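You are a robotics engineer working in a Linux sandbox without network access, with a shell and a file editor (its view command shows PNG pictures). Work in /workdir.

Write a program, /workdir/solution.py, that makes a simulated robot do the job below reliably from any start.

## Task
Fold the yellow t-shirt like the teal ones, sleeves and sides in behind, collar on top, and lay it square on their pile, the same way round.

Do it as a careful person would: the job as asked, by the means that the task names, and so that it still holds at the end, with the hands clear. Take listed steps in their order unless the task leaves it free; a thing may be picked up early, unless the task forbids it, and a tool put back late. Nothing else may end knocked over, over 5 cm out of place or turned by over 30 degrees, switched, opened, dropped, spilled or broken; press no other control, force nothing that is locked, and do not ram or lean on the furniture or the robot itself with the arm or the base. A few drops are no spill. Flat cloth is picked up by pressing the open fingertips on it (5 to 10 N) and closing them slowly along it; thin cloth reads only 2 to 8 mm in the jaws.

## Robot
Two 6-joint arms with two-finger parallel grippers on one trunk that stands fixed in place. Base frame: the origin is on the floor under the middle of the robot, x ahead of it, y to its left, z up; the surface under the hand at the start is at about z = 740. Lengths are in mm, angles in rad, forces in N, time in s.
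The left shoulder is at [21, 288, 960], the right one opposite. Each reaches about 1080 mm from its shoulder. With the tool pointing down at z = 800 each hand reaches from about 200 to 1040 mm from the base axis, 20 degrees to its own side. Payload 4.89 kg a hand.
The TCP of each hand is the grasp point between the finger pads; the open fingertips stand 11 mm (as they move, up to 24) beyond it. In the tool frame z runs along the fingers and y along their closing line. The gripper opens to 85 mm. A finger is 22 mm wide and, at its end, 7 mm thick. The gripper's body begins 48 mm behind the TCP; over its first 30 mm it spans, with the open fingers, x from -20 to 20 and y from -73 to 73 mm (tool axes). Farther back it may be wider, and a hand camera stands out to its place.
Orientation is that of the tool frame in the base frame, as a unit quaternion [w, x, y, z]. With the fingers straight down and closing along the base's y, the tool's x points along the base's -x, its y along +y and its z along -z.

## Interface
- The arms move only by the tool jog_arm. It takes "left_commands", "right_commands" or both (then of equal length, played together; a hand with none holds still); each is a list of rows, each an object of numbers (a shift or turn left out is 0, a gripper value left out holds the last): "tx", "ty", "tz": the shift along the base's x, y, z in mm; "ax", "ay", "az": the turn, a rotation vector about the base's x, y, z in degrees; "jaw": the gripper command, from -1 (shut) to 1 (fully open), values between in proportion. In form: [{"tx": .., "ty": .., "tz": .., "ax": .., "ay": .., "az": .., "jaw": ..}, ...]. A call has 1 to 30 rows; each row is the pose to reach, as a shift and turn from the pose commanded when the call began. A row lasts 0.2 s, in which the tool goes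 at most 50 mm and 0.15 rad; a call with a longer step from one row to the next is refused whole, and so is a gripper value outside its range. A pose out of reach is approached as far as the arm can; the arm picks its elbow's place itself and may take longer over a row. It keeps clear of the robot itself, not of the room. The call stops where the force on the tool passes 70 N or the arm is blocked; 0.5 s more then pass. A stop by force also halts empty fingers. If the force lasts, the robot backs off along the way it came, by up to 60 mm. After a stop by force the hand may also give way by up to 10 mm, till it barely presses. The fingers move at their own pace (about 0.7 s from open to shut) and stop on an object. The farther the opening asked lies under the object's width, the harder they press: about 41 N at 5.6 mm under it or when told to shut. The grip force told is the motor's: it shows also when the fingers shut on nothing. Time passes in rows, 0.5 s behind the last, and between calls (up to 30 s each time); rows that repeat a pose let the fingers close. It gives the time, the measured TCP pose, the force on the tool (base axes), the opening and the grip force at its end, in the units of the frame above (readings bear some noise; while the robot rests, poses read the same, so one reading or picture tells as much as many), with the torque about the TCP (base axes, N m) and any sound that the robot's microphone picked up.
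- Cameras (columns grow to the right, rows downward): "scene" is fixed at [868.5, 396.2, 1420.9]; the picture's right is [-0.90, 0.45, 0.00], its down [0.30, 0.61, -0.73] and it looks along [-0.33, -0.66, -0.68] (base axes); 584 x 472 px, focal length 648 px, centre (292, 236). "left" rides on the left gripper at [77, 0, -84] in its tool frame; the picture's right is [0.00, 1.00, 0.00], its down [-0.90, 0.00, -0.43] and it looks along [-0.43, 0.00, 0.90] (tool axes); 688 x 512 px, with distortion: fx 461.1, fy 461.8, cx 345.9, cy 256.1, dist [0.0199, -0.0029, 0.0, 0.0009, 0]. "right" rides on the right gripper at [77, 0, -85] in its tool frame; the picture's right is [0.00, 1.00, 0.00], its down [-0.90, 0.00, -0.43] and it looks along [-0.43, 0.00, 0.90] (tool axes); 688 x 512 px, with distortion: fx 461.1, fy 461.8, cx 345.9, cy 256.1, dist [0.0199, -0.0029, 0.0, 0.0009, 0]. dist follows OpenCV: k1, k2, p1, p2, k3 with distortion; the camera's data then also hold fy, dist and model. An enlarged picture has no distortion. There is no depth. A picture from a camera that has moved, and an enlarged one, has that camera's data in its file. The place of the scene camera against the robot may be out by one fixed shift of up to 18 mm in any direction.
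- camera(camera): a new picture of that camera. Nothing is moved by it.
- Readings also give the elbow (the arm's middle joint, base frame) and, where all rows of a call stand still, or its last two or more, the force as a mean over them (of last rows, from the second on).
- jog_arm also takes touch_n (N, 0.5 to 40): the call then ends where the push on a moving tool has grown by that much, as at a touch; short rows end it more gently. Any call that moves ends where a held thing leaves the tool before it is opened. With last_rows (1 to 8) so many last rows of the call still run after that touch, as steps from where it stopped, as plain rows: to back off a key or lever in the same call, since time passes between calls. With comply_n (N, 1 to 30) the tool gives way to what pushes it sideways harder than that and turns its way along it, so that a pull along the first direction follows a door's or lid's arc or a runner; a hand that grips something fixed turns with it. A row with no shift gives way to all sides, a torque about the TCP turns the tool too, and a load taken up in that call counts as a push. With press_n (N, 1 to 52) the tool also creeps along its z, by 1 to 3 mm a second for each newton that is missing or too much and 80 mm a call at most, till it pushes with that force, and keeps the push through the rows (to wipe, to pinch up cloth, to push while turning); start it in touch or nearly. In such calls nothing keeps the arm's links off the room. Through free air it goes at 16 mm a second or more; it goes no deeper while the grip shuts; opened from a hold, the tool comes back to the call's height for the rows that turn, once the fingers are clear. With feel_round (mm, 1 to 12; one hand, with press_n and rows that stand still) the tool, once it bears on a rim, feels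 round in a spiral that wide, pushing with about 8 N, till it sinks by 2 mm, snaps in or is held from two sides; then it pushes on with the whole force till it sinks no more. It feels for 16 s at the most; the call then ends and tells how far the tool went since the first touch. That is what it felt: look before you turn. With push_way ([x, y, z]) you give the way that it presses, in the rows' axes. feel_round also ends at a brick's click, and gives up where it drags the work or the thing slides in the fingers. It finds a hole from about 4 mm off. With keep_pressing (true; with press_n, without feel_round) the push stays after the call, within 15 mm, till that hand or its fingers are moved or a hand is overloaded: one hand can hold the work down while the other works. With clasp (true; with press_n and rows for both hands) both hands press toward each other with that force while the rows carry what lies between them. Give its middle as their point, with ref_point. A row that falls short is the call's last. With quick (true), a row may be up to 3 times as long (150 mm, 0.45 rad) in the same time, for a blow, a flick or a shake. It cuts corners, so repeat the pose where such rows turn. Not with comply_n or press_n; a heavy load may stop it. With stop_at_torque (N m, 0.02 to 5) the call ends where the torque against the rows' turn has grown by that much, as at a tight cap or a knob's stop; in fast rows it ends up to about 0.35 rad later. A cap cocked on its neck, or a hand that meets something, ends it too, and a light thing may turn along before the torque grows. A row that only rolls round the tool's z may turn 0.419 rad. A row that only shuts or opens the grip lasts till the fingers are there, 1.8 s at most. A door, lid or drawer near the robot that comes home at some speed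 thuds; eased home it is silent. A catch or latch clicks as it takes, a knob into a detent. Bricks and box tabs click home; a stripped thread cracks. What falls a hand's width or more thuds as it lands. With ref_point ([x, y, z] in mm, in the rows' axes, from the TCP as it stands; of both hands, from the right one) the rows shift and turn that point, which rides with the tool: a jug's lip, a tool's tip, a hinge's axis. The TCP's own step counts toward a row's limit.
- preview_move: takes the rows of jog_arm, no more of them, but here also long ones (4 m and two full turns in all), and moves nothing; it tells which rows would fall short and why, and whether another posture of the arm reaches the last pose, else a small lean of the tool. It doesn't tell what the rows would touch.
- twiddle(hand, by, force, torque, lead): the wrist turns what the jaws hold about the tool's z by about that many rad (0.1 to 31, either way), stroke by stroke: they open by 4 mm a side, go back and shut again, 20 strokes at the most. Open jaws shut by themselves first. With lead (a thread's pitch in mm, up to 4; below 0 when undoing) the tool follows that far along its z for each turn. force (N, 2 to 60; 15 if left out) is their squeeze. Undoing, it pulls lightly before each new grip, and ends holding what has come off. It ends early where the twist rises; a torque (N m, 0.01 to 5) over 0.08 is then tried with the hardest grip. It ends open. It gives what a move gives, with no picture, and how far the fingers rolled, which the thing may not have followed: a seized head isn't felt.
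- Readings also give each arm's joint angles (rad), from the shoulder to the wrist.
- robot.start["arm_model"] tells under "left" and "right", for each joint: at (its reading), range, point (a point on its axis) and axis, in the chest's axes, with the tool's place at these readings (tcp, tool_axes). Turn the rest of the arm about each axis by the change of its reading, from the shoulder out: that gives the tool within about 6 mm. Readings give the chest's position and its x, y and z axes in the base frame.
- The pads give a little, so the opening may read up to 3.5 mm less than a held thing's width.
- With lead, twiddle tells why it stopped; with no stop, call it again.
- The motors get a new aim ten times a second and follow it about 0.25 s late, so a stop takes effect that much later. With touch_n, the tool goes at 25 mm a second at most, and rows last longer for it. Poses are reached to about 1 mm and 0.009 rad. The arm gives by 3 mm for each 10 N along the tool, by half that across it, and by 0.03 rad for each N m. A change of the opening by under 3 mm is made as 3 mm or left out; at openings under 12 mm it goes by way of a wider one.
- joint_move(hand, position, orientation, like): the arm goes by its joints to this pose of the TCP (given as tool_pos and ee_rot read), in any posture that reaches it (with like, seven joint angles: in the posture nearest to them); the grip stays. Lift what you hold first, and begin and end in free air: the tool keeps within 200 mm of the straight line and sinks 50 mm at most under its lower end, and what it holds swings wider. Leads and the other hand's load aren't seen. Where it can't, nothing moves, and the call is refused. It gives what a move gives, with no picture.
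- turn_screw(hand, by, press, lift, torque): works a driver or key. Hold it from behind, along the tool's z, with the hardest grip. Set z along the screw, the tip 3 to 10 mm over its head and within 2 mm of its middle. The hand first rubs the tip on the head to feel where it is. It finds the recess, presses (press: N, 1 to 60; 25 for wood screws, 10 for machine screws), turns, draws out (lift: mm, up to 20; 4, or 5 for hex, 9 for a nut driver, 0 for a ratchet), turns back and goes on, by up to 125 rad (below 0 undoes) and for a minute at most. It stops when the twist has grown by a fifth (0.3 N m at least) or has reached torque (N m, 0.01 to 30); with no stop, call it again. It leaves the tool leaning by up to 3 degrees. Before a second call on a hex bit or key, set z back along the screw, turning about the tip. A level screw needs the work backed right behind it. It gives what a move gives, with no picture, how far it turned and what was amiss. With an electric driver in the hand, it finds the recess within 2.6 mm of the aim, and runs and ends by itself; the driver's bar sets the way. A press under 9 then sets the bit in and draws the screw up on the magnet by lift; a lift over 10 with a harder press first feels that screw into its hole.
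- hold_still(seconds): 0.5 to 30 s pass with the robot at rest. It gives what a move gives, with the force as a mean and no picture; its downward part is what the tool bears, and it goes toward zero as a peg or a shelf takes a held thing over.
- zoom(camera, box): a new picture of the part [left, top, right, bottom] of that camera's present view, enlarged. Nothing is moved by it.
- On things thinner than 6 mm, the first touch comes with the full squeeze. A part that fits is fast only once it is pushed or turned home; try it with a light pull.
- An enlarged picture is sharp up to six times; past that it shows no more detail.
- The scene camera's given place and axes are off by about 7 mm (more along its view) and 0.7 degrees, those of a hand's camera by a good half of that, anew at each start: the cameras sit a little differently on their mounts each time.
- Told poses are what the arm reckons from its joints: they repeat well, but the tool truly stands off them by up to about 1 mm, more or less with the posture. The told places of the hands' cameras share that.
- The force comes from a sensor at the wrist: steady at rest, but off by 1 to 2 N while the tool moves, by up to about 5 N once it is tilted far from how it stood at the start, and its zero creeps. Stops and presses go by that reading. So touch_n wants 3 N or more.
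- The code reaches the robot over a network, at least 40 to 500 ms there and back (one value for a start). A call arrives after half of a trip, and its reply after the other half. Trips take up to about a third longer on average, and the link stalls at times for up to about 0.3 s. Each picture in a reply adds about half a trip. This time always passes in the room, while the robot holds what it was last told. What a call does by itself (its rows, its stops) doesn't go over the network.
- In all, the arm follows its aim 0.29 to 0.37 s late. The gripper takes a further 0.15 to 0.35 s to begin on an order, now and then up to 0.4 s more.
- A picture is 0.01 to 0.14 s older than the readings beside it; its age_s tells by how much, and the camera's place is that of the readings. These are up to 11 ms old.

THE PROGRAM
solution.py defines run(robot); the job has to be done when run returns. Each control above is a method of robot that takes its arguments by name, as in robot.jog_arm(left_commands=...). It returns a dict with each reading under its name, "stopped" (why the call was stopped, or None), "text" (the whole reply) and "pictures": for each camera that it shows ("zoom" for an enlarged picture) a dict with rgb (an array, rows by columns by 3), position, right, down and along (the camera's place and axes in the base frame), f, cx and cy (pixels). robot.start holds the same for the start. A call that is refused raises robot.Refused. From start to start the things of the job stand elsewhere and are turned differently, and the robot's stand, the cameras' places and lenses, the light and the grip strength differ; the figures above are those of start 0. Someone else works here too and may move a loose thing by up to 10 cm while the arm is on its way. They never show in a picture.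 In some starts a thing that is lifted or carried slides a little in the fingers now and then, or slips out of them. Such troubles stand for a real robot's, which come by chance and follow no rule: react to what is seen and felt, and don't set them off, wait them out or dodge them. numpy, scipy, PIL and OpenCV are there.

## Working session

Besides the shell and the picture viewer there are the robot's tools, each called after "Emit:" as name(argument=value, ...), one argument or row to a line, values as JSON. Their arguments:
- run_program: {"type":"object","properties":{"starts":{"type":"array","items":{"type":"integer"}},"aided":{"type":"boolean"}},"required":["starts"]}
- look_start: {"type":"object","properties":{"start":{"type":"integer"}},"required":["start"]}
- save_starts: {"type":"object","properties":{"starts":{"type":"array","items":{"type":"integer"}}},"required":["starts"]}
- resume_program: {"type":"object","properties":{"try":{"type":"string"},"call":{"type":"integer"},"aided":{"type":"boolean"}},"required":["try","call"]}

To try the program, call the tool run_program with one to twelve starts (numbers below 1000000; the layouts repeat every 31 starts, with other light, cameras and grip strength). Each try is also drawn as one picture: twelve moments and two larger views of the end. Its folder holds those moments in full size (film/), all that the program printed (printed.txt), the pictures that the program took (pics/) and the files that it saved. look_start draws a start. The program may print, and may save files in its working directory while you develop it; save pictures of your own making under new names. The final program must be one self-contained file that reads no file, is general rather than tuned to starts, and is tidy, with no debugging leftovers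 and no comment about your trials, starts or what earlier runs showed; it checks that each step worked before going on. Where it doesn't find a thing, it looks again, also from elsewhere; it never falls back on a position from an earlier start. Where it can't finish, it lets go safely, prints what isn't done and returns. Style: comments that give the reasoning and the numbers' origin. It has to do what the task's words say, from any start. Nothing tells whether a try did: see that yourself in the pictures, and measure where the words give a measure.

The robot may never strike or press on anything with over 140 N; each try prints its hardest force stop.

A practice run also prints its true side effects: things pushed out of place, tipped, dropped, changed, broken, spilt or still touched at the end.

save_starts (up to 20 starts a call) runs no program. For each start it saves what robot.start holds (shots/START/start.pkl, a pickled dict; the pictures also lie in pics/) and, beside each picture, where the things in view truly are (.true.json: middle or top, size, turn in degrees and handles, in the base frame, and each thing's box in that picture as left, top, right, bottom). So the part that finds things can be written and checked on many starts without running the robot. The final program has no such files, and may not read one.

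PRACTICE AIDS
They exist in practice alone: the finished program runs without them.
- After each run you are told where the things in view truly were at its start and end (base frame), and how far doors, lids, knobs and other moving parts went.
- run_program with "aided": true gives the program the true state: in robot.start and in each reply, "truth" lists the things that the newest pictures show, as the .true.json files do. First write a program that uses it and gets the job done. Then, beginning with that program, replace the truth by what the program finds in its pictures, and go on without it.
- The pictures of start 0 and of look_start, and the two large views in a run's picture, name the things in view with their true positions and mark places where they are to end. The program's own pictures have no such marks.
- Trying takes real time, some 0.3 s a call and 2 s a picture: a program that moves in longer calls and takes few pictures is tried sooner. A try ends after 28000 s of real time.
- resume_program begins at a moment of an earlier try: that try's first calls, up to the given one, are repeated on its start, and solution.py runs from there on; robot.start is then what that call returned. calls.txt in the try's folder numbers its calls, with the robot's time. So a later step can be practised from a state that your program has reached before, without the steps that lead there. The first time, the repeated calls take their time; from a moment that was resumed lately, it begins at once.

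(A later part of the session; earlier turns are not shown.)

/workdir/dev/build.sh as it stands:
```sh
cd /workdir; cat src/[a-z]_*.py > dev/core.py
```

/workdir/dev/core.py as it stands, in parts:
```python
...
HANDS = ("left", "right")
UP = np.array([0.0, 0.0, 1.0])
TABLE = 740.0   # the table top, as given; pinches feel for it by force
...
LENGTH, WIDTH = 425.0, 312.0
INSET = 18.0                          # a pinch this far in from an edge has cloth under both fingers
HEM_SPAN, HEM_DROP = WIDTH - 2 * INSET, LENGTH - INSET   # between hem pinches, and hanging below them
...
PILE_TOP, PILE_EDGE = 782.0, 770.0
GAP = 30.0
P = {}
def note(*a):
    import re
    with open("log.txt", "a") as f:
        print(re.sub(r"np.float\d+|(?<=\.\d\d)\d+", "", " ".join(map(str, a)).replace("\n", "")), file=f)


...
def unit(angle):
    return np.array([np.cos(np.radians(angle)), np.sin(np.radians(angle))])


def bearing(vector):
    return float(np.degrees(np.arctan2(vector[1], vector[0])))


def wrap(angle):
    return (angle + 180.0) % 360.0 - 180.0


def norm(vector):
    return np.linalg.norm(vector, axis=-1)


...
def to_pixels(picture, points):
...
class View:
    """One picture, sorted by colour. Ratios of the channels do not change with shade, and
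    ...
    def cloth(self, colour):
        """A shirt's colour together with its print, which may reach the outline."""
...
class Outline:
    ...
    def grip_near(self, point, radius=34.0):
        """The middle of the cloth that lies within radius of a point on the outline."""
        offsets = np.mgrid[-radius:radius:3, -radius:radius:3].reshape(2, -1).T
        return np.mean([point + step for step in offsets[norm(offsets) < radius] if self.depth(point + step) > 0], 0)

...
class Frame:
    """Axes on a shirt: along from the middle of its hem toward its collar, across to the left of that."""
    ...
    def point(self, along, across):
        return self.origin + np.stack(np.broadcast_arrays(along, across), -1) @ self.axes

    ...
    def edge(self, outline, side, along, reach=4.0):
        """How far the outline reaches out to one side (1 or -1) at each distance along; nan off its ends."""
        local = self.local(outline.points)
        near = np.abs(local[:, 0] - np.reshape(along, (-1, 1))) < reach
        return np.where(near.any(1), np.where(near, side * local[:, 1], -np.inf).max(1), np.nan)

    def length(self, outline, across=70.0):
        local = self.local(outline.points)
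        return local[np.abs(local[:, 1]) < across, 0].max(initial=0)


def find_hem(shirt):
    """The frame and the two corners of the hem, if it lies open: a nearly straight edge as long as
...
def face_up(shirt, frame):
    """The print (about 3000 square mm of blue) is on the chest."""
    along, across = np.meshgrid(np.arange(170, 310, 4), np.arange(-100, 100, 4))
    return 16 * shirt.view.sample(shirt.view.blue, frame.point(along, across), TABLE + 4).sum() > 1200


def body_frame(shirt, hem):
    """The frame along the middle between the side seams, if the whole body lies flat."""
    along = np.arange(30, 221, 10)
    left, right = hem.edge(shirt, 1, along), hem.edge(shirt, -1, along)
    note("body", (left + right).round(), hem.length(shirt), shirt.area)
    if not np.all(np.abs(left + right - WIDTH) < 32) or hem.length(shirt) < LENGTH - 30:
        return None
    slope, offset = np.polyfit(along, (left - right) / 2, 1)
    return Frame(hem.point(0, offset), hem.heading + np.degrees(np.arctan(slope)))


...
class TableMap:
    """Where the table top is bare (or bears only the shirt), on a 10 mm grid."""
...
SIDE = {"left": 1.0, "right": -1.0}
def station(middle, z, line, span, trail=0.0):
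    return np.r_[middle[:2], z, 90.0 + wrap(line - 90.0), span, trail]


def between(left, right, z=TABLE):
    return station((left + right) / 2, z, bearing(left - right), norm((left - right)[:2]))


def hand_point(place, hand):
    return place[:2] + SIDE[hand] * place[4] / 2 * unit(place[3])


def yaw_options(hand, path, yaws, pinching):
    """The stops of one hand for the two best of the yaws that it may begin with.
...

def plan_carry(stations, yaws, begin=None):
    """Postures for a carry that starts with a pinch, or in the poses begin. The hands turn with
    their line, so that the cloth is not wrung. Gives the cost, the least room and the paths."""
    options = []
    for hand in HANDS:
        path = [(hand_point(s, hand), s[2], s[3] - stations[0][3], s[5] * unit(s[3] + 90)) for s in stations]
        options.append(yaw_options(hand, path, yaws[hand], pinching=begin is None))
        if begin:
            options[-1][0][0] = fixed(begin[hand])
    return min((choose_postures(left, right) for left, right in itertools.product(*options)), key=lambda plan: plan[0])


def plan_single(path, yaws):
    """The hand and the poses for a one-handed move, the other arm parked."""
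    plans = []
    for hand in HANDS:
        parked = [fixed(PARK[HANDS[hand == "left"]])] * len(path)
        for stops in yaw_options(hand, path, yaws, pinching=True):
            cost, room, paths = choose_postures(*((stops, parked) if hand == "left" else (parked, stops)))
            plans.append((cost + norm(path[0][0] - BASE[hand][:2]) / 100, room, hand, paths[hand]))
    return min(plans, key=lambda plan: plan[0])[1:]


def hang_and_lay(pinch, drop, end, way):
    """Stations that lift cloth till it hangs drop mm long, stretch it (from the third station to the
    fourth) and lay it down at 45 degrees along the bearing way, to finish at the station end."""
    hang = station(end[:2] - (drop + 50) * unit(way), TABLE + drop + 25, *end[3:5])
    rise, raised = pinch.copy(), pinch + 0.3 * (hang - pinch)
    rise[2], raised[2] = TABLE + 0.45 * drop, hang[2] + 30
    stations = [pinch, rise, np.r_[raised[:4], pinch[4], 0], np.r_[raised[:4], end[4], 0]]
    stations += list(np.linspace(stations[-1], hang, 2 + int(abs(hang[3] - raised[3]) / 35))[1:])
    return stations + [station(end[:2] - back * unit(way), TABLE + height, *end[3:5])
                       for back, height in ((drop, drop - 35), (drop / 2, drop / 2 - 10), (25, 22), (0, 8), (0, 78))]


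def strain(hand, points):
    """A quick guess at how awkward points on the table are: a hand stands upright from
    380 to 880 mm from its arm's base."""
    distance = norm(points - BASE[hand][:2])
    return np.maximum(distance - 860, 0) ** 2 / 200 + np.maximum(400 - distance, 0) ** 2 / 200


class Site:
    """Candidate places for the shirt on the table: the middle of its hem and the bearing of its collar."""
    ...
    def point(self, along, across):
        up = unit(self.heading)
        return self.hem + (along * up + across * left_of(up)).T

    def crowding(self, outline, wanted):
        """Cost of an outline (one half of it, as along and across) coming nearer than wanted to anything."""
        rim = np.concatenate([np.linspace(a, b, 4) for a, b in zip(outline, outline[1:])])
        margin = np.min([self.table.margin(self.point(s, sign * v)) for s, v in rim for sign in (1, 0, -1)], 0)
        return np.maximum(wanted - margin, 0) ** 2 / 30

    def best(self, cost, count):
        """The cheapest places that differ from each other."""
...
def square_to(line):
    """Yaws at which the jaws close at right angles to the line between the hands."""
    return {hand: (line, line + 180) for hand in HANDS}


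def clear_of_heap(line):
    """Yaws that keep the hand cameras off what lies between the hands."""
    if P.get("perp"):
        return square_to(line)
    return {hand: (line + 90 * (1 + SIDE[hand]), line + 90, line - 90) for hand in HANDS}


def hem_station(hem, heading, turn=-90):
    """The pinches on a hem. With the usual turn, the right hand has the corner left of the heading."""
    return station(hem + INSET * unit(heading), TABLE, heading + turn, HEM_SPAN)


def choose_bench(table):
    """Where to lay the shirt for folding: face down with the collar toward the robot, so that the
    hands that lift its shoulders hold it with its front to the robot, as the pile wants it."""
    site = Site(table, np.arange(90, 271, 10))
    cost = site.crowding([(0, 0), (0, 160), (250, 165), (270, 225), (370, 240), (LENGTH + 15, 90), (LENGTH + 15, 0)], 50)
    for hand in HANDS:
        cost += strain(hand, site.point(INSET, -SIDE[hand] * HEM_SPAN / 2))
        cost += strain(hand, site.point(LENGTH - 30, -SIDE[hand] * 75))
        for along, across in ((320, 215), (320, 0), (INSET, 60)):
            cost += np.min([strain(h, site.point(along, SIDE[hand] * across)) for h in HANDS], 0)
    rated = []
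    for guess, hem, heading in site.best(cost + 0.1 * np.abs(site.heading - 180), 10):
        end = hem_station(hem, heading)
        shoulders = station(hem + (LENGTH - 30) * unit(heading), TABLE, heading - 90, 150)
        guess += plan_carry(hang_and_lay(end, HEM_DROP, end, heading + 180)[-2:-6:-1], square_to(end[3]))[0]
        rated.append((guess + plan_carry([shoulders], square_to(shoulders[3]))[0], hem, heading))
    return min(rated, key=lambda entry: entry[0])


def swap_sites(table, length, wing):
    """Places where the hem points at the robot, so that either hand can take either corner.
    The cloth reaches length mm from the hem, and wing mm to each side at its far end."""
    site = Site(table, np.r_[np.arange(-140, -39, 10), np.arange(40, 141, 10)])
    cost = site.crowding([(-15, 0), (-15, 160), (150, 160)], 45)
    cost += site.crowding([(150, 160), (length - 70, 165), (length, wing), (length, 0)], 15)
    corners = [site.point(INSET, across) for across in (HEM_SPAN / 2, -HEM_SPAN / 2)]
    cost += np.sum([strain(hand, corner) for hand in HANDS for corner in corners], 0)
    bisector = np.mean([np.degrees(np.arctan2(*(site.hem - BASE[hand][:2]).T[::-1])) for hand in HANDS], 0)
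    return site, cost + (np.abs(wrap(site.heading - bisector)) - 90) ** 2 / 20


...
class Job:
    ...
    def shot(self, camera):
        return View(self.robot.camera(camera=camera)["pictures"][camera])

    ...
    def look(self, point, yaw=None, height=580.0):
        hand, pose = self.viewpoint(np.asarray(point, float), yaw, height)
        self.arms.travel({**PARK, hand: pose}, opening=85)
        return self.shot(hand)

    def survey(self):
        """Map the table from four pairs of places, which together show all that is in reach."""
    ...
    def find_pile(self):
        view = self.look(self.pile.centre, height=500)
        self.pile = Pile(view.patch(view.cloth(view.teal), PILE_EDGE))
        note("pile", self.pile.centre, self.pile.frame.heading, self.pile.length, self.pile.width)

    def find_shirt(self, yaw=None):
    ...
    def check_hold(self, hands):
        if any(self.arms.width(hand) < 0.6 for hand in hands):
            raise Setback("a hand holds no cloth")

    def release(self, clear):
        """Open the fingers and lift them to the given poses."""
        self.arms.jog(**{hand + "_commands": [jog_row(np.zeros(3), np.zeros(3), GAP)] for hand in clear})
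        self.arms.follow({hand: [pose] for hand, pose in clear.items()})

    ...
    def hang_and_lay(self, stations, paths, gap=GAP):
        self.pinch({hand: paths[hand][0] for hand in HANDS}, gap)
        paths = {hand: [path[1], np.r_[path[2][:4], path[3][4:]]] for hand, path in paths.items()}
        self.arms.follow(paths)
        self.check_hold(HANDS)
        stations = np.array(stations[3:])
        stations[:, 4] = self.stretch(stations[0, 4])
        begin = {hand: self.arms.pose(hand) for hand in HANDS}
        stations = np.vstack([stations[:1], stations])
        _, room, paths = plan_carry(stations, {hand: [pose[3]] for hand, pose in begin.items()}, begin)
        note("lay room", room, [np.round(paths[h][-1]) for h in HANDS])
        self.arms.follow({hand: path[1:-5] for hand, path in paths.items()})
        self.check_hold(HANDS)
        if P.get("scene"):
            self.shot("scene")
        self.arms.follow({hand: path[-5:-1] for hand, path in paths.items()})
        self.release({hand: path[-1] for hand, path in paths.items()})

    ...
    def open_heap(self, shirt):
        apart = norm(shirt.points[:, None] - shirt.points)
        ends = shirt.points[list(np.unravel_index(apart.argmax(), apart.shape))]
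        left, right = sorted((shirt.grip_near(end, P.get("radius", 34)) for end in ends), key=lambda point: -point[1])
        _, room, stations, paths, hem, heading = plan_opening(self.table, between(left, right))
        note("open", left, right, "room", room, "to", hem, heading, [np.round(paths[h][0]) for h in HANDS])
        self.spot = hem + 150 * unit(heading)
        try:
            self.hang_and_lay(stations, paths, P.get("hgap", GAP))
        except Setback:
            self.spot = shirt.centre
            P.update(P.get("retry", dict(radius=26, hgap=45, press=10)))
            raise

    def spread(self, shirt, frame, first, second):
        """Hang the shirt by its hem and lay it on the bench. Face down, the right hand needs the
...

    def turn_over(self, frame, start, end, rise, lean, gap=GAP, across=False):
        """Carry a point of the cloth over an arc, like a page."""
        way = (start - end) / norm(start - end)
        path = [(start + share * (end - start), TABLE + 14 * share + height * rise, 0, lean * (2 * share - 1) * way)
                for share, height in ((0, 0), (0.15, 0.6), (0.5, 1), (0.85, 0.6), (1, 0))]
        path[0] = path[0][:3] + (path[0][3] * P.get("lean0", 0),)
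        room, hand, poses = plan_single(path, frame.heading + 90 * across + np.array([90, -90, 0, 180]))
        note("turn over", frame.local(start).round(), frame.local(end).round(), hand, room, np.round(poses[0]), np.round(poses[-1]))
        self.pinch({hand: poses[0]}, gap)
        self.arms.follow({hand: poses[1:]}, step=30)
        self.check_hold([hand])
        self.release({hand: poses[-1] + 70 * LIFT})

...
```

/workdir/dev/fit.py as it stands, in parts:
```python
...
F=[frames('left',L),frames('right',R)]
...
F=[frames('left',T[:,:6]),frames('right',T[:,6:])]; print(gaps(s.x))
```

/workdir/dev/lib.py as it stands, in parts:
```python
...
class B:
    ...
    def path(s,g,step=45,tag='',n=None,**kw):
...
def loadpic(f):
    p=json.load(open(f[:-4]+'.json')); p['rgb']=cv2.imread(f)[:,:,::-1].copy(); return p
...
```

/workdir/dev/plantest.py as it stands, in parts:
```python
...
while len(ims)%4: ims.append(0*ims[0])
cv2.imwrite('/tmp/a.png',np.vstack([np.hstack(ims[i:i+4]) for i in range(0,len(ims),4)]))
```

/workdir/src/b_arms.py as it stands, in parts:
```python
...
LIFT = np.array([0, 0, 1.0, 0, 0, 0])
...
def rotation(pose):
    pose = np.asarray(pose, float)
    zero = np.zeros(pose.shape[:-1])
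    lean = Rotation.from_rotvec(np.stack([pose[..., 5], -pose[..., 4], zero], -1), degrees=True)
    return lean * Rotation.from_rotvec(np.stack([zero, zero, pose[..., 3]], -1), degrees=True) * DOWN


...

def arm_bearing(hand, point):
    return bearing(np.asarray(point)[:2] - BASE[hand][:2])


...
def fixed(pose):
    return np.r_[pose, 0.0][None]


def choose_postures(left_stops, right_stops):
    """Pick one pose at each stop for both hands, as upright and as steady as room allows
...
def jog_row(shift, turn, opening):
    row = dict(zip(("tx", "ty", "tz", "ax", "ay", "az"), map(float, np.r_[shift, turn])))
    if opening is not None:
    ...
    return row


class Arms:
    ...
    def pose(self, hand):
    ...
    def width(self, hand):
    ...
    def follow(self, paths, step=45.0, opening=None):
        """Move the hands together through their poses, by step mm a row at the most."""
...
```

```bash
cd /workdir; python - <<'X'
s=open('src/d_plan.py').read()
old=s[s.index("def plan_carry("):s.index("def plan_single(")]
new='''def plan_pair(tracks, yaws, begin=None):
    """Postures for two hands that start with a pinch, or in the poses begin.
    Gives the cost, the least room and the paths."""
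    options = []
    for hand in HANDS:
        options.append(yaw_options(hand, tracks[hand], yaws[hand], pinching=begin is None))
        if begin:
            options[-1][0][0] = fixed(begin[hand])
    return min((choose_postures(left, right) for left, right in itertools.product(*options)), key=lambda plan: plan[0])


def plan_carry(stations, yaws, begin=None):
    """The hands turn with their line, so that the cloth is not wrung."""
    return plan_pair({hand: [(hand_point(s, hand), s[2], s[3] - stations[0][3], s[5] * unit(s[3] + 90))
                             for s in stations] for hand in HANDS}, yaws, begin)


def arc(start, end, way, height, count=7):
    """The track that turns a point of the cloth over like a page. It is lower than a half circle, so that
    it does not drag the rest; coming down, the fingers lean back along the cloth (the bearing way)."""
    radius = norm(end - start) / 2
    return [(start + (1 - np.cos(t)) / 2 * (end - start), TABLE + P.get("rise", 0.82) * radius * np.sin(t) + height * t / np.pi,
             0, P.get("lean", 42) * max(-np.cos(t), 0) ** 0.5 * unit(way)) for t in np.linspace(0, np.pi, count)]


def plan_fold(moves, way, height, count=7):
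    """Turn two points over together, each given with its start and end. Gives the cost, the least room, the
    paths and the hand that takes the first point."""
    plans = []
    for hands in (HANDS, HANDS[::-1]):
        tracks = {hand: arc(start, end, way, height, count) for hand, (start, end) in zip(hands, moves)}
        if abs(wrap(bearing(tracks["left"][0][0] - tracks["right"][0][0]) - 90)) < 130:
            plans.append(plan_pair(tracks, square_to(way + 90)) + (hands[0],))
    return min(plans, key=lambda plan: plan[0])


'''
s=s.replace(old,new)
s=s.replace('''for back, height in ((drop, drop - 35), (drop / 2, drop / 2 - 10), (25, 22), (0, 8), (0, 78))]''','''for back, height in [(drop * k, drop * k * 0.88 + 3 * (1 - k)) for k in (1, 0.8, 0.6, 0.4, 0.2)] + [(25, 22), (0, 8), (0, 78)]]''')
s=s.replace('''    if P.get("perp"):
        return square_to(line)
    return {hand: (line + 90 * (1 + SIDE[hand]), line + 90, line - 90) for hand in HANDS}''','''    return square_to(line)''')
s=s.replace("[-2:-6:-1]","[-2:-9:-2]")
open('src/d_plan.py','w').write(s)

s=open('src/c_vision.py').read()
s=s.replace("along = np.arange(30, 221, 10)","along = np.arange(30, 191, 10)").replace("hem.length(shirt) < LENGTH - 30","hem.length(shirt) < LENGTH - 40")
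open('src/c_vision.py','w').write(s)

s=open('src/e_job.py').read()
s=s.replace("path[1:-5]","path[1:-8]").replace("path[-5:-1]","path[-8:-1]")
old=s[s.index("    def turn_over("):]
new='''    def turn_over(self, moves, way, height, gap=GAP):
        cost, room, paths, first = plan_fold(moves, way, height)
        note("fold", np.round(moves).tolist(), first, round(cost), room, [np.round(paths[h][k]) for h in HANDS for k in (0, -1)])
        self.pinch({hand: paths[hand][0] for hand in HANDS}, gap)
        self.arms.follow({hand: path[1:4] for hand, path in paths.items()}, step=30)
        if P.get("hover"):
            [self.shot(hand) for hand in HANDS]
        self.arms.follow({hand: path[4:] for hand, path in paths.items()}, step=30)
        if P.get("hover"):
            [self.shot(hand) for hand in HANDS]
        self.check_hold(HANDS)
        self.release({hand: backed_off(path[-1]) for hand, path in paths.items()})

    def sleeve_grip(self, shirt, frame, side):
        """The middle of a cuff."""
        local = frame.local(shirt.points) * [1, side]
        sleeve = np.flatnonzero((local[:, 0] > 220) & (local[:, 1] > 120))
        out = local[sleeve] @ unit(115)
        cuff = sleeve[out > out.max() - 12]
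        middle = shirt.points[cuff].mean(0)
        return shirt.grip_near(shirt.points[cuff[norm(shirt.points[cuff] - middle).argmin()]], 38)

    def fold_sides(self, shirt, frame):
        for side in P.get("order", (1, -1)):
            across = frame.edge(shirt, side, 35)[0] - P.get("hinset", 16)
            along, reach = frame.local(self.sleeve_grip(shirt, frame, side))
            grips = [(24, across, P.get("hhalf", 86), P.get("hallow", 0)), (along, side * reach, P.get("shalf", 93), P.get("allow", 10))]
            self.turn_over([(frame.point(s, side * v), frame.point(s, side * (2 * half - v + allow))) for s, v, half, allow in grips],
                           frame.heading + 90 * side, P.get("h1", 20), P.get("gap", GAP))
            shirt = self.find_shirt(frame.heading + 180)
            note("edges", [frame.edge(shirt, side, np.arange(15, LENGTH - 20, 30)).round() for side in (1, -1)])
        return shirt

    def halve(self, strip, frame):
        top = frame.length(strip)
        local = frame.local(strip.points)
        moves = []
        for side in (1, -1):
            across = frame.edge(strip, side, 30)[0] - P.get("hinside", 22)
            hem = local[(local[:, 0] < 100) & (np.abs(side * local[:, 1] - across) < 8), 0].min()
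            moves.append((frame.point(hem + INSET, side * across), frame.point(top - P.get("short", 22) - INSET, side * across)))
        self.turn_over(moves, frame.heading + 180, P.get("h2", 26), P.get("gap2", 36))
        return self.find_shirt(frame.heading + 180)

    def stack(self, packet, frame):
        local = frame.local(packet.points)
        top, fold = frame.length(packet), np.median(local[(np.abs(local[:, 1]) < 60) & (local[:, 0] < 300), 0])
        by_fold = P.get("byfold")
        along = fold + P.get("below", 16) if by_fold else top - P.get("below", 48)
        reach = [frame.edge(packet, side, along + 15 * bool(by_fold), 10)[0] - P.get("inside", 22) for side in (-1, 1)]
        pinch = between(frame.point(along, -reach[0]), frame.point(along, reach[1]))
        note("packet", fold, top, [frame.edge(packet, side, np.arange(fold + 10, top, 25)).round() for side in (1, -1)])
        pile, line, span = self.pile.frame, self.pile.frame.heading + 90, pinch[4]
        margin = (self.pile.length - (top - fold)) / 2
        drop, end = (top - along, margin + along - fold) if by_fold else (along - fold, margin + along - fold)
        way = -1 if by_fold else 1
        inward = 1 if by_fold else -1

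        def over(back, height, trail=0):
            return station(pile.point(end - way * back, 0), PILE_TOP + height, line, span, way * trail)

        pinch[5] = P.get("pinchlean", 0) * -inward
        trail = P.get("trail", 40)
        stations = [pinch, station(frame.point(along + inward * 0.25 * drop, 0), TABLE + 0.55 * drop, pinch[3], span),
                    station(frame.point(along + inward * 0.7 * drop, 0), PILE_TOP + drop + 40, pinch[3], span),
                    over(drop + 30, drop + 40), over(drop + 25, drop - 3), over(drop - 10, drop - 25),
                    over(0.6 * drop, 0.62 * drop, trail / 2), over(0.25 * drop, 0.3 * drop + 12, trail), over(0, P.get("h3", 22), trail)]
        yaws = square_to(pinch[3] + 90 * P.get("sideways", 0))
        _, room, paths = plan_carry(stations, yaws)
        note("stack", pinch.round(), "room", room, [np.round(paths[h][k]) for h in HANDS for k in (0, -1)])
        tilt = P.get("tilt", 0)
        for hand in HANDS:
            if tilt:
                paths[hand][0] = np.r_[paths[hand][0][:4], tilt * inward * frame.axes[0]]
            paths[hand][0] = paths[hand][0] + (12 + tilt / 4) * LIFT
        self.pinch({hand: paths[hand][0] for hand in HANDS}, P.get("sgap", 50), P.get("spress"))
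        for first, last, step in ((1, 3, 30), (3, 4, 40), (4, 6, 15), (6, 9, 20)):
            self.arms.follow({hand: path[first:last] for hand, path in paths.items()}, step=step)
            self.check_hold(HANDS)
            if P.get("scene"):
                self.shot("scene")
        self.release({hand: backed_off(path[-1]) for hand, path in paths.items()})
        self.look(self.pile.centre, self.pile.frame.heading, height=450)
        self.shot("scene")

    def run(self):
        if P.get("resume"):
            self.arms.reading = self.robot.hold_still(seconds=0.5)
            self.spot, self.pile = np.array(P["spot"], float), type("pile", (), dict(centre=np.array(P["pile"], float)))
            self.find_pile()
            if P["resume"] == "packet":
                frame = Frame(*P["frame"])
                return self.stack(self.find_shirt(frame.heading + 180), frame)
            if P["resume"] == "strip":
                frame = Frame(*P["frame"])
                return self.stack(self.halve(self.find_shirt(frame.heading + 180), frame), frame)
        else:
            self.survey()
            self.find_pile()
        for _ in range(6):
            shirt = self.find_shirt()
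            hem = find_hem(shirt)
            body = hem and not face_up(shirt, hem[0]) and body_frame(shirt, hem[0])
            try:
                if not hem:
                    self.open_heap(shirt)
                elif not body or abs(wrap(body.heading - 180)) > 90:
                    self.spread(shirt, *hem)
                else:
                    note("frame", body.origin, body.heading)
                    self.stack(self.halve(self.fold_sides(shirt, body), body), body)
                    return
            except Setback as why:
                note("SETBACK", why)
                if "too little" not in str(why) or body:
                    return
'''
s=s.replace(old,new)
s=s.replace('''jog_row(np.zeros(3), np.zeros(3), GAP)] for hand in clear})''','''jog_row(np.zeros(3), np.zeros(3), self.arms.width(hand) + P.get("open", 20))] for hand in clear})''')
open('src/e_job.py','w').write(s)
s=open('src/b_arms.py').read()
s=s.replace('''def arm_bearing(''','''def backed_off(pose):
    """Drawn back along the fingers, clear of the cloth."""
    return np.r_[pose[:3] - 45 * rotation(pose).apply(UP) + 25 * UP, pose[3:]]


def arm_bearing(''')
open('src/b_arms.py','w').write(s)
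X
sh dev/build.sh; cat > /tmp/t.py <<'X'
import sys,time; sys.path.insert(0,'/workdir/dev')
from core import *; import core; from lib import loadpic
core.note=print
def pic(f):
    p=loadpic('/workdir/runs/'+f); return {k:np.array(v) if isinstance(v,list) else v for k,v in p.items()}
for f in ['013_start17/pics/059_right.png','013_start7/pics/057_right.png','013_start4/pics/059_right.png']:
    sh=View(pic(f)).shirt(); core.note=lambda *a:0; F=body_frame(sh,find_hem(sh)[0]); print(F.origin,F.heading)
    for side in (1,-1):
        s,v=F.local(Job.sleeve_grip(None,sh,F,side)); t=time.time()
        c,r,p,h=plan_fold([(F.point(24,side*140),F.point(24,side*32)),(F.point(s,v),F.point(s,side*196-v))],F.heading+90*side,20)
        print(side,round(s),round(v),round(c),round(r),h,[np.round(p[h][k]).tolist() for h in HANDS for k in (0,-1)],time.time()-t)
    c,r,p,h=plan_fold([(F.point(18,s*65),F.point(385,s*65)) for s in (1,-1)],F.heading+180,26);print(c,r,[np.round(p[h][k]).tolist() for h in HANDS for k in (0,-1)])
X
python /tmp/t.py; grep -n camera runs/013_start17/calls.txt | sed -n 14,22p
```

```text
[ 803.34798313 -164.49324387] 189.58645518616655
1 275 211 537 -21 right [[568.0, -418.0, 740.0, 10.0, 32.0, 5.0], [530.0, -196.0, 760.0, 10.0, 7.0, -41.0], [803.0, -307.0, 740.0, 10.0, 0.0, 0.0], [785.0, -200.0, 760.0, 10.0, 7.0, -41.0]] 1.2994811534881592
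-1 272 -209 48 24 right [[501.0, -4.0, 740.0, -170.0, -0.0, -0.0], [538.0, -222.0, 760.0, -170.0, 0.0, 14.0], [756.0, -30.0, 740.0, 10.0, 0.0, 0.0], [774.0, -137.0, 760.0, 10.0, -7.0, 41.0]] 1.224806547164917
50.53192439702925 12.157089233398438 [[775.0, -103.0, 740.0, -80.0, 0.0, -0.0], [413.0, -165.0, 766.0, -80.0, 41.0, 7.0], [796.0, -232.0, 740.0, 100.0, -0.0, 0.0], [435.0, -293.0, 766.0, 100.0, 14.0, 0.0]]
[ 800.08168472 -132.15669719] 181.38601888052247
1 266 147 33 24 right [[538.0, -285.0, 740.0, 1.0, 0.0, 0.0], [536.0, -188.0, 760.0, 1.0, 1.0, -42.0], [779.0, -273.0, 740.0, 1.0, 0.0, 0.0], [777.0, -165.0, 760.0, 1.0, 1.0, -42.0]] 1.0928499698638916
-1 284 -195 33 17 right [[511.0, 56.0, 740.0, 1.0, 0.0, 0.0], [516.0, -138.0, 760.0, 1.0, -1.0, 42.0], [773.0, 7.0, 740.0, 1.0, 0.0, 0.0], [775.0, -101.0, 760.0, 1.0, -1.0, 42.0]] 1.1004884243011475
43.81378501443468 11.951443182506438 [[781.0, -68.0, 740.0, -89.0, 0.0, -0.0], [414.0, -76.0, 766.0, -89.0, 42.0, 1.0], [784.0, -198.0, 740.0, 91.0, -0.0, 0.0], [417.0, -206.0, 766.0, 91.0, 25.0, 1.0]]
[ 813.69988966 -163.23904243] 179.5205418419701
1 269 186 45 7 right [[544.0, -346.0, 740.0, -0.0, 0.0, -0.0], [545.0, -171.0, 760.0, -0.0, -0.0, -42.0], [789.0, -303.0, 740.0, -0.0, 0.0, -0.0], [789.0, -195.0, 760.0, -0.0, -0.0, -42.0]] 1.0886478424072266
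-1 273 -200 39 24 right [[542.0, 39.0, 740.0, -0.0, 0.0, -0.0], [540.0, -165.0, 760.0, -0.0, 0.0, 28.0], [791.0, -23.0, 740.0, -0.0, 0.0, -0.0], [790.0, -131.0, 760.0, -0.0, 0.0, 42.0]] 1.1584022045135498
44.284427494442504 11.397400401188918 [[796.0, -98.0, 740.0, -90.0, -0.0, -0.0], [429.0, -95.0, 766.0, -90.0, 42.0, -0.0], [795.0, -228.0, 740.0, 90.0, 0.0, 0.0], [428.0, -225.0, 766.0, 90.0, 25.0, -0.0]]
30:30 62.2 s camera
32:32 63.6 s camera
34:34 69.7 s camera
35:35 69.8 s camera
41:41 86.4 s camera
46:46 98.0 s camera
48:48 104.5 s camera
49:49 104.7 s camera
55:55 122.4 s camera
```

```bash
cd /workdir; cat > dev/loc.py <<'X'
import sys; sys.path.insert(0,'/workdir/dev')
from core import *; import core; from lib import loadpic
core.note=lambda *a:0
def pic(f):
    p=loadpic(f if f[0]=='/' else '/workdir/runs/'+f); return {k:np.array(v) if isinstance(v,list) else v for k,v in p.items()}
def local(p,F,z=745,s=(-30,460),v=270,res=1.0,marks=(),tag=''):
    S,V=np.meshgrid(np.arange(s[1],s[0],-res),np.arange(v,-v,-res),indexing='ij')
    X=F.point(S,V); uv=to_pixels(p,np.concatenate([X,np.full(S.shape+(1,),z)],-1)).astype(np.float32)
    im=cv2.remap(p['rgb'],uv[...,0],uv[...,1],cv2.INTER_LINEAR)[:,:,::-1].copy()
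    px=lambda a,b:(int((v-b)/res),int((s[1]-a)/res))
    for a in range(0,s[1],50):
        cv2.putText(im,str(a),(2,px(a,0)[1]+4),0,0.4,(255,255,255),1)
        for b in range(-250,251,50): cv2.circle(im,px(a,b),1,(255,255,255),-1)
    for m in marks: cv2.circle(im,px(*m),4,(0,0,255),1)
    cv2.putText(im,tag,(40,14),0,0.5,(255,0,0),1)
    return im
def save(ims,cols):
    ims=list(ims)
    while len(ims)%cols: ims.append(ims[0]*0)
    cv2.imwrite('/tmp/a.png',np.vstack([np.hstack(ims[i:i+cols]) for i in range(0,len(ims),cols)]))
X
cat > /tmp/t.py <<'X'
import sys,glob; sys.path.insert(0,'/workdir/dev')
from loc import *
ims=[]
for f in ['013_start17/pics/059_right.png','013_start7/pics/057_right.png','013_start4/pics/059_right.png']+sorted(glob.glob('/workdir/runs/013_start16/pics/*right.png'))[9:]+sorted(glob.glob('/workdir/runs/012_start2/pics/*right.png'))[7:]:
    sh=View(pic(f)).shirt()
    h=sh and find_hem(sh); F=h and body_frame(sh,h[0])
    if F and len(ims)<6: ims.append(local(pic(f),F,marks=[F.local(Job.sleeve_grip(None,sh,F,s)) for s in (1,-1)],tag=f[-30:]))
save(ims,3)
X
python /tmp/t.py
```

```text
(no output)
```

View /tmp/a.png

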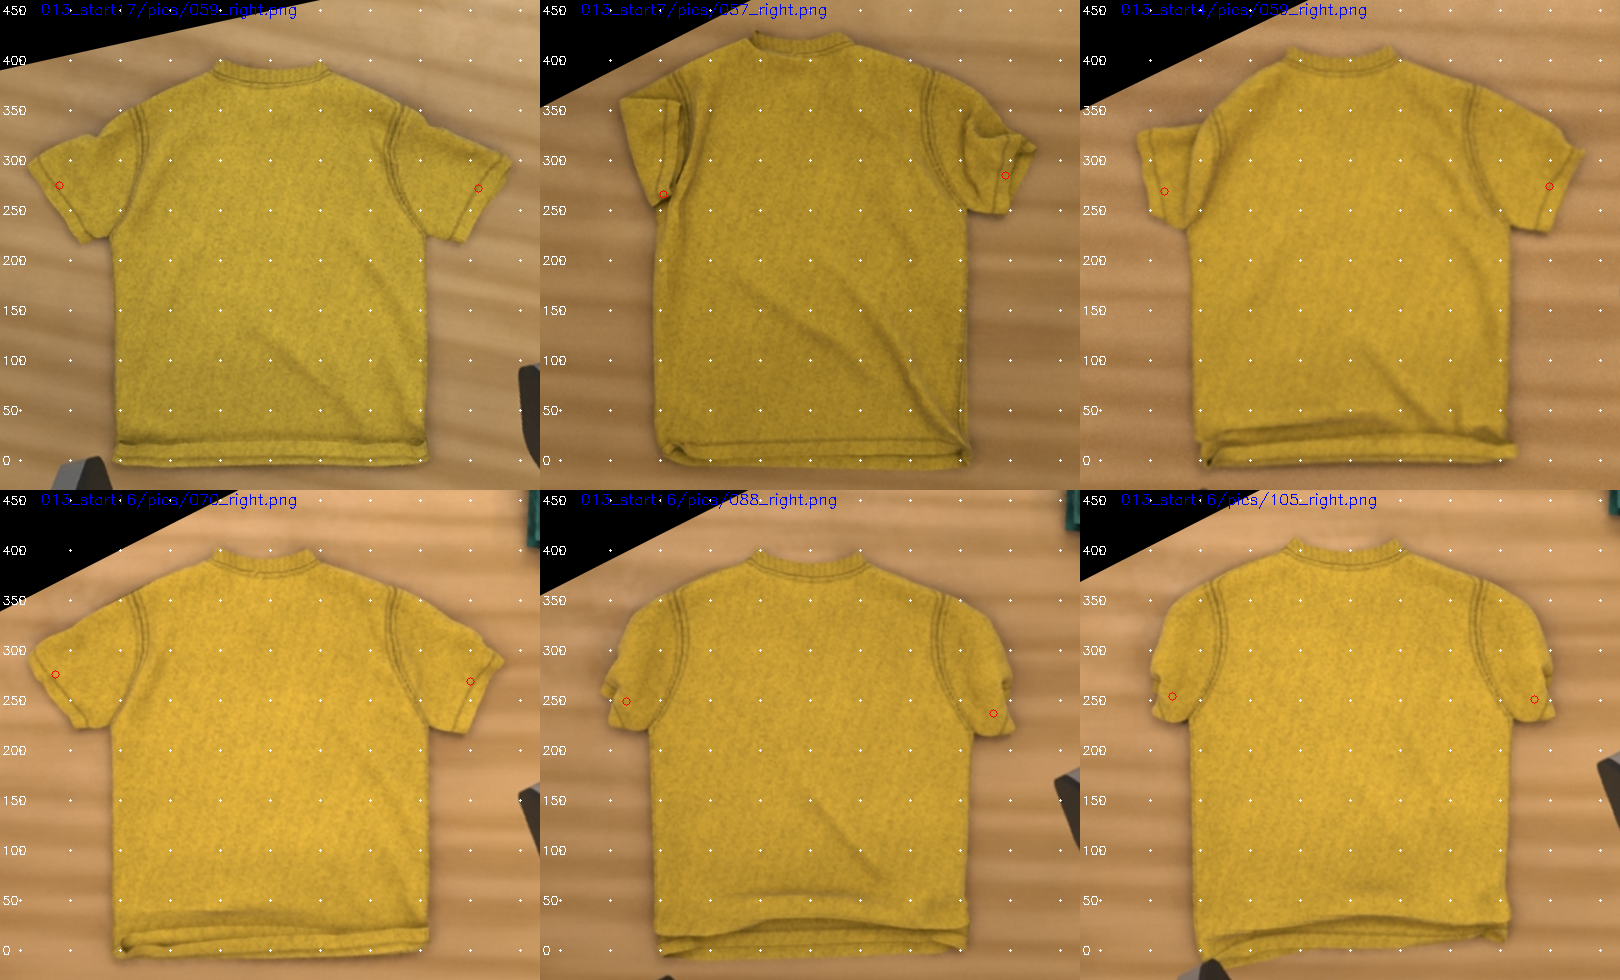

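```bash
cd /workdir; cat dev/plantest.py; python - <<'X'
s=open('src/d_plan.py').read()
old=s[s.index("def choose_bench("):s.index("def swap_sites(")]
new='''def side_fold(frame, side, corner=(24, 140), cuff=(315, 215)):
    """The starts and ends of a side's hem corner and cuff, mirrored in the line of its fold."""
    grips = [(*corner, P.get("hhalf", 86), P.get("hallow", 0)), (*cuff, P.get("shalf", 93), P.get("allow", 10))]
    return [(frame.point(s, side * v), frame.point(s, side * (2 * half - v + allow))) for s, v, half, allow in grips]


def choose_bench(table):
    """Where to lay the shirt for folding: face down with the collar toward the robot, so that
    turning the folded shirt over brings its collar to the far side, as on the pile."""
    site = Site(table, np.arange(100, 261, 10))
    cost = site.crowding([(0, 0), (0, 160), (250, 165), (270, 225), (370, 240), (LENGTH + 15, 90), (LENGTH + 15, 0)], 45)
    for hand in HANDS:
        cost += strain(hand, site.point(INSET, -SIDE[hand] * HEM_SPAN / 2))
        cost += strain(hand, site.point(LENGTH - 40, -SIDE[hand] * 65))
    for side in (1, -1):
        corner, cuff = site.point(24, side * 140), site.point(315, side * 215)
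        cost += np.minimum(strain("left", corner) + strain("right", cuff), strain("left", cuff) + strain("right", corner))
    rated = []
    for guess, hem, heading in site.best(cost + 0.1 * np.abs(site.heading - 180), P.get("benches", 14)):
        end, frame = hem_station(hem, heading), Frame(hem, heading)
        costs = [plan_carry(hang_and_lay(end, HEM_DROP, end, heading + 180)[-2:-9:-3], square_to(end[3]))[0]]
        costs += [plan_fold(side_fold(frame, side), heading + 90 * side, 20, 3)[0] for side in (1, -1)]
        costs += [plan_fold([(frame.point(INSET, v), frame.point(LENGTH - 40, v)) for v in (65, -65)], heading + 180, 26, 3)[0]]
        rated.append((guess + sum(costs), hem, heading, np.round([guess] + costs)))
    note("benches", *sorted(rated, key=lambda entry: entry[0])[:2])
    return min(rated, key=lambda entry: entry[0])[:3]


'''
s=s.replace(old,new)
old=s[s.index("    return stations + [station(end[:2] - back"):s.index("def strain(")]
new='''    trail = -P.get("laytrail", 40) * unit(way) @ unit(end[3] + 90)
    slope = [(drop * k, drop * k * 0.88 + 3 * (1 - k), trail * max(0, 0.7 - k)) for k in (1, 0.8, 0.6, 0.4, 0.2)]
    return stations + [station(end[:2] - back * unit(way), TABLE + height, *end[3:5], lean)
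                       for back, height, lean in slope + [(25, 26, trail), (0, 14, trail)]]


'''
s=s.replace(old,new).replace("[-2:-9:-3]","[-1:-8:-3]")
s=s.replace("    return min(plans, key=lambda plan: plan[0])\n\n\ndef plan_single","    return min(plans, key=lambda plan: plan[0])\n\n\ndef plan_single")
open('src/d_plan.py','w').write(s)
s=open('src/e_job.py').read()
s=s.replace("path[1:-8]","path[1:-7]").replace("path[-8:-1]","path[-7:]").replace("self.release({hand: path[-1] for hand, path in paths.items()})","self.release({hand: backed_off(path[-1]) for hand, path in paths.items()})")
old=s[s.index("    def sleeve_grip("):s.index("    def halve(")]
new='''    def sleeve_grip(self, shirt, frame, side):
        """A point just inside the outer corner of a cuff."""
        local = frame.local(shirt.points) * [1, side]
        tip = shirt.points[np.where(local[:, 0] > 220, local[:, 1], 0).argmax()]
        return shirt.grip_near(tip, P.get("cradius", 42))

    def fold_sides(self, shirt, frame):
        for side in P.get("order", (1, -1)):
            corner = 24, frame.edge(shirt, side, 35)[0] - P.get("hinset", 16)
            cuff = frame.local(self.sleeve_grip(shirt, frame, side)) * [1, side]
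            note("grips", corner, cuff)
            self.turn_over(side_fold(frame, side, corner, cuff), frame.heading + 90 * side, P.get("h1", 20), P.get("gap", GAP))
            shirt = self.find_shirt(frame.heading + 180)
            note("edges", [frame.edge(shirt, side, np.arange(15, LENGTH - 20, 30)).round() for side in (1, -1)])
        return shirt

'''
s=s.replace(old,new).replace('P.get("radius", 34)','P.get("radius", 28)')
open('src/e_job.py','w').write(s)
X
sh dev/build.sh; cat > dev/bt.py <<'X'
import sys,time; sys.path.insert(0,'/workdir/dev')
from core import *; from data import *; import core
for n in eval(sys.argv[1]):
    core.note=lambda *a:print(n,*[(round(e[0]),e[1].tolist(),e[2],e[3].tolist()) for e in a[1:]],flush=True)
    choose_bench(TableMap([View(p) for p in D(n)['survey']]))
X
export OMP_NUM_THREADS=1; (python dev/bt.py "range(0,16)" > /tmp/b1 & python dev/bt.py "range(16,31)" > /tmp/b2; wait); cat /tmp/b1 /tmp/b2
```

```text
import sys; sys.path.insert(0,'/workdir/dev')
from core import *; from data import *; import time
ims=[]
for n in eval(sys.argv[1]):
    d=D(n); V=[View(p) for p in d['survey']]; T=TableMap(V)
    o=View(d['heap']).shirt(); i,j=np.unravel_index(norm(o.points[:,None]-o.points).argmax(),(len(o.points),)*2)
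    a,b=sorted(o.points[[i,j]],key=lambda p:-p[1]); e=(a-b)/norm(a-b); a,b=a-18*e,b+18*e
    t=time.time(); c,hem,hd=choose_bench(T); t1=time.time()-t
    pin=between(a,b)
    P=plan_opening(T,pin); t2=time.time()-t-t1
    sw=[plan_carry([g],square_to(g[3])) for g in (hem_station(*P[4:6],t) for t in (90,-90))]
    print(n,'bench',round(c),hem,hd,'| open',round(P[0]),'room',round(P[1]),round(path_room(P[3])),P[4],P[5],'line',P[2][-1][3],'pinch',[np.round(P[3][h][0][3:]) for h in HANDS],'swap',[(round(s[0]),round(s[1])) for s in sw],'t',round(t1,1),round(t2,1),flush=True)
    im=np.zeros(T.free.shape+(3,),np.uint8); im[T.free]=(150,150,150); im=cv2.resize(im,None,fx=2,fy=2,interpolation=0)
    Q=lambda q:np.round(np.c_[(q[:,1]-T.Y[0])/5,(q[:,0]-T.X[0])/5]).astype(np.int32)
    cv2.polylines(im,[Q(o.points)],True,(0,220,255))
    def dr(hem,hd,pts,col):
        pts=pts+[(s,-v) for s,v in pts[::-1]]; u=unit(hd); cv2.polylines(im,[Q(np.array([hem+s*u+v*left_of(u) for s,v in pts]))],True,col)
    dr(hem,hd,[(0,156),(250,156),(270,220),(350,240),(425,55)],(0,120,0))
    dr(P[4],P[5],[(0,156),(250,156),(310,235)],(0,0,255))
    im=im[::-1,::-1][10:,40:-20].copy(); cv2.putText(im,str(n),(3,14),0,0.5,(255,255,255)); ims.append(im)
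while len(ims)%4: ims.append(0*ims[0])
cv2.imwrite('/tmp/a.png',np.vstack([np.hstack(ims[i:i+4]) for i in range(0,len(ims),4)]))
0 (142, [820.0, -140.0], 180.0, [9.0, 41.0, 32.0, 30.0, 30.0]) (163, [820.0, -80.0], 190.0, [19.0, 41.0, 42.0, 30.0, 30.0])
1 (188, [700.0, -40.0], 220.0, [39.0, 41.0, 46.0, 30.0, 32.0]) (192, [640.0, -80.0], 230.0, [28.0, 41.0, 34.0, 35.0, 53.0])
2 (145, [700.0, 20.0], 230.0, [10.0, 41.0, 30.0, 30.0, 33.0]) (146, [680.0, -20.0], 220.0, [12.0, 41.0, 30.0, 30.0, 32.0])
3 (173, [780.0, -200.0], 180.0, [29.0, 41.0, 41.0, 30.0, 32.0]) (173, [720.0, -180.0], 180.0, [40.0, 41.0, 30.0, 30.0, 32.0])
4 (136, [780.0, -140.0], 180.0, [4.0, 41.0, 30.0, 30.0, 30.0]) (137, [720.0, 80.0], 220.0, [5.0, 41.0, 30.0, 30.0, 30.0])
5 (211, [720.0, 60.0], 260.0, [40.0, 57.0, 30.0, 30.0, 53.0]) (239, [740.0, 20.0], 250.0, [46.0, 46.0, 63.0, 31.0, 54.0])
6 (132, [720.0, 0.0], 180.0, [0.0, 41.0, 30.0, 30.0, 30.0]) (132, [820.0, 0.0], 180.0, [0.0, 41.0, 30.0, 30.0, 30.0])
7 (133, [780.0, -140.0], 180.0, [1.0, 41.0, 30.0, 30.0, 30.0]) (134, [780.0, -200.0], 170.0, [2.0, 41.0, 30.0, 30.0, 30.0])
8 (165, [720.0, 20.0], 230.0, [26.0, 41.0, 35.0, 30.0, 32.0]) (179, [740.0, 60.0], 240.0, [23.0, 41.0, 37.0, 31.0, 48.0])
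9 (182, [680.0, -20.0], 250.0, [20.0, 46.0, 31.0, 31.0, 54.0]) (202, [640.0, -20.0], 260.0, [33.0, 56.0, 30.0, 30.0, 53.0])
10 (139, [700.0, 60.0], 230.0, [6.0, 41.0, 30.0, 30.0, 32.0]) (140, [680.0, 0.0], 220.0, [7.0, 41.0, 30.0, 30.0, 32.0])
11 (159, [760.0, -180.0], 180.0, [26.0, 41.0, 30.0, 30.0, 32.0]) (168, [760.0, -240.0], 170.0, [29.0, 41.0, 30.0, 30.0, 37.0])
12 (238, [740.0, 60.0], 260.0, [62.0, 57.0, 35.0, 30.0, 53.0]) (257, [740.0, 20.0], 250.0, [64.0, 46.0, 63.0, 31.0, 54.0])
13 (187, [760.0, -200.0], 180.0, [47.0, 41.0, 37.0, 30.0, 32.0]) (201, [640.0, -20.0], 260.0, [31.0, 56.0, 30.0, 30.0, 53.0])
14 (154, [780.0, -180.0], 180.0, [16.0, 41.0, 35.0, 30.0, 32.0]) (166, [780.0, -240.0], 170.0, [20.0, 41.0, 30.0, 30.0, 43.0])
15 (132, [840.0, 80.0], 180.0, [0.0, 41.0, 30.0, 30.0, 30.0]) (132, [740.0, -80.0], 180.0, [0.0, 41.0, 30.0, 30.0, 30.0])
16 (134, [880.0, -40.0], 180.0, [0.0, 41.0, 30.0, 32.0, 30.0]) (138, [680.0, 40.0], 220.0, [4.0, 41.0, 30.0, 30.0, 32.0])
17 (143, [700.0, 40.0], 230.0, [9.0, 41.0, 30.0, 30.0, 32.0]) (144, [720.0, 0.0], 210.0, [11.0, 41.0, 31.0, 31.0, 31.0])
18 (132, [800.0, -100.0], 180.0, [0.0, 41.0, 30.0, 30.0, 30.0]) (132, [740.0, -80.0], 180.0, [0.0, 41.0, 30.0, 30.0, 30.0])
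19 (363, [820.0, -160.0], 180.0, [226.0, 41.0, 35.0, 30.0, 31.0]) (377, [740.0, -200.0], 170.0, [243.0, 41.0, 30.0, 30.0, 32.0])
20 (142, [720.0, 80.0], 230.0, [8.0, 41.0, 30.0, 30.0, 32.0]) (143, [680.0, 20.0], 230.0, [7.0, 41.0, 30.0, 30.0, 35.0])
21 (132, [800.0, -60.0], 180.0, [0.0, 41.0, 30.0, 30.0, 30.0]) (132, [740.0, -60.0], 180.0, [0.0, 41.0, 30.0, 30.0, 30.0])
22 (287, [660.0, -60.0], 260.0, [91.0, 71.0, 32.0, 30.0, 63.0]) (312, [700.0, -60.0], 250.0, [107.0, 56.0, 62.0, 31.0, 55.0])
23 (164, [720.0, 20.0], 230.0, [25.0, 41.0, 35.0, 30.0, 32.0]) (176, [700.0, 40.0], 250.0, [16.0, 46.0, 31.0, 31.0, 53.0])
24 (132, [720.0, -60.0], 180.0, [0.0, 41.0, 30.0, 30.0, 30.0]) (132, [800.0, -60.0], 180.0, [0.0, 41.0, 30.0, 30.0, 30.0])
25 (138, [780.0, -160.0], 180.0, [6.0, 41.0, 30.0, 30.0, 30.0]) (143, [780.0, -220.0], 170.0, [6.0, 41.0, 30.0, 30.0, 35.0])
26 (355, [820.0, 140.0], 200.0, [215.0, 41.0, 31.0, 31.0, 36.0]) (376, [860.0, 80.0], 190.0, [231.0, 41.0, 42.0, 30.0, 32.0])
27 (132, [780.0, -80.0], 180.0, [0.0, 41.0, 30.0, 30.0, 30.0]) (132, [720.0, -60.0], 180.0, [0.0, 41.0, 30.0, 30.0, 30.0])
28 (296, [600.0, -120.0], 250.0, [100.0, 56.0, 31.0, 53.0, 56.0]) (313, [560.0, -100.0], 260.0, [85.0, 71.0, 30.0, 68.0, 59.0])
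29 (138, [680.0, 40.0], 220.0, [4.0, 41.0, 30.0, 30.0, 32.0]) (139, [700.0, 80.0], 230.0, [5.0, 41.0, 30.0, 30.0, 32.0])
30 (132, [780.0, -120.0], 180.0, [0.0, 41.0, 30.0, 30.0, 30.0]) (132, [840.0, -100.0], 180.0, [0.0, 41.0, 30.0, 30.0, 30.0])
```

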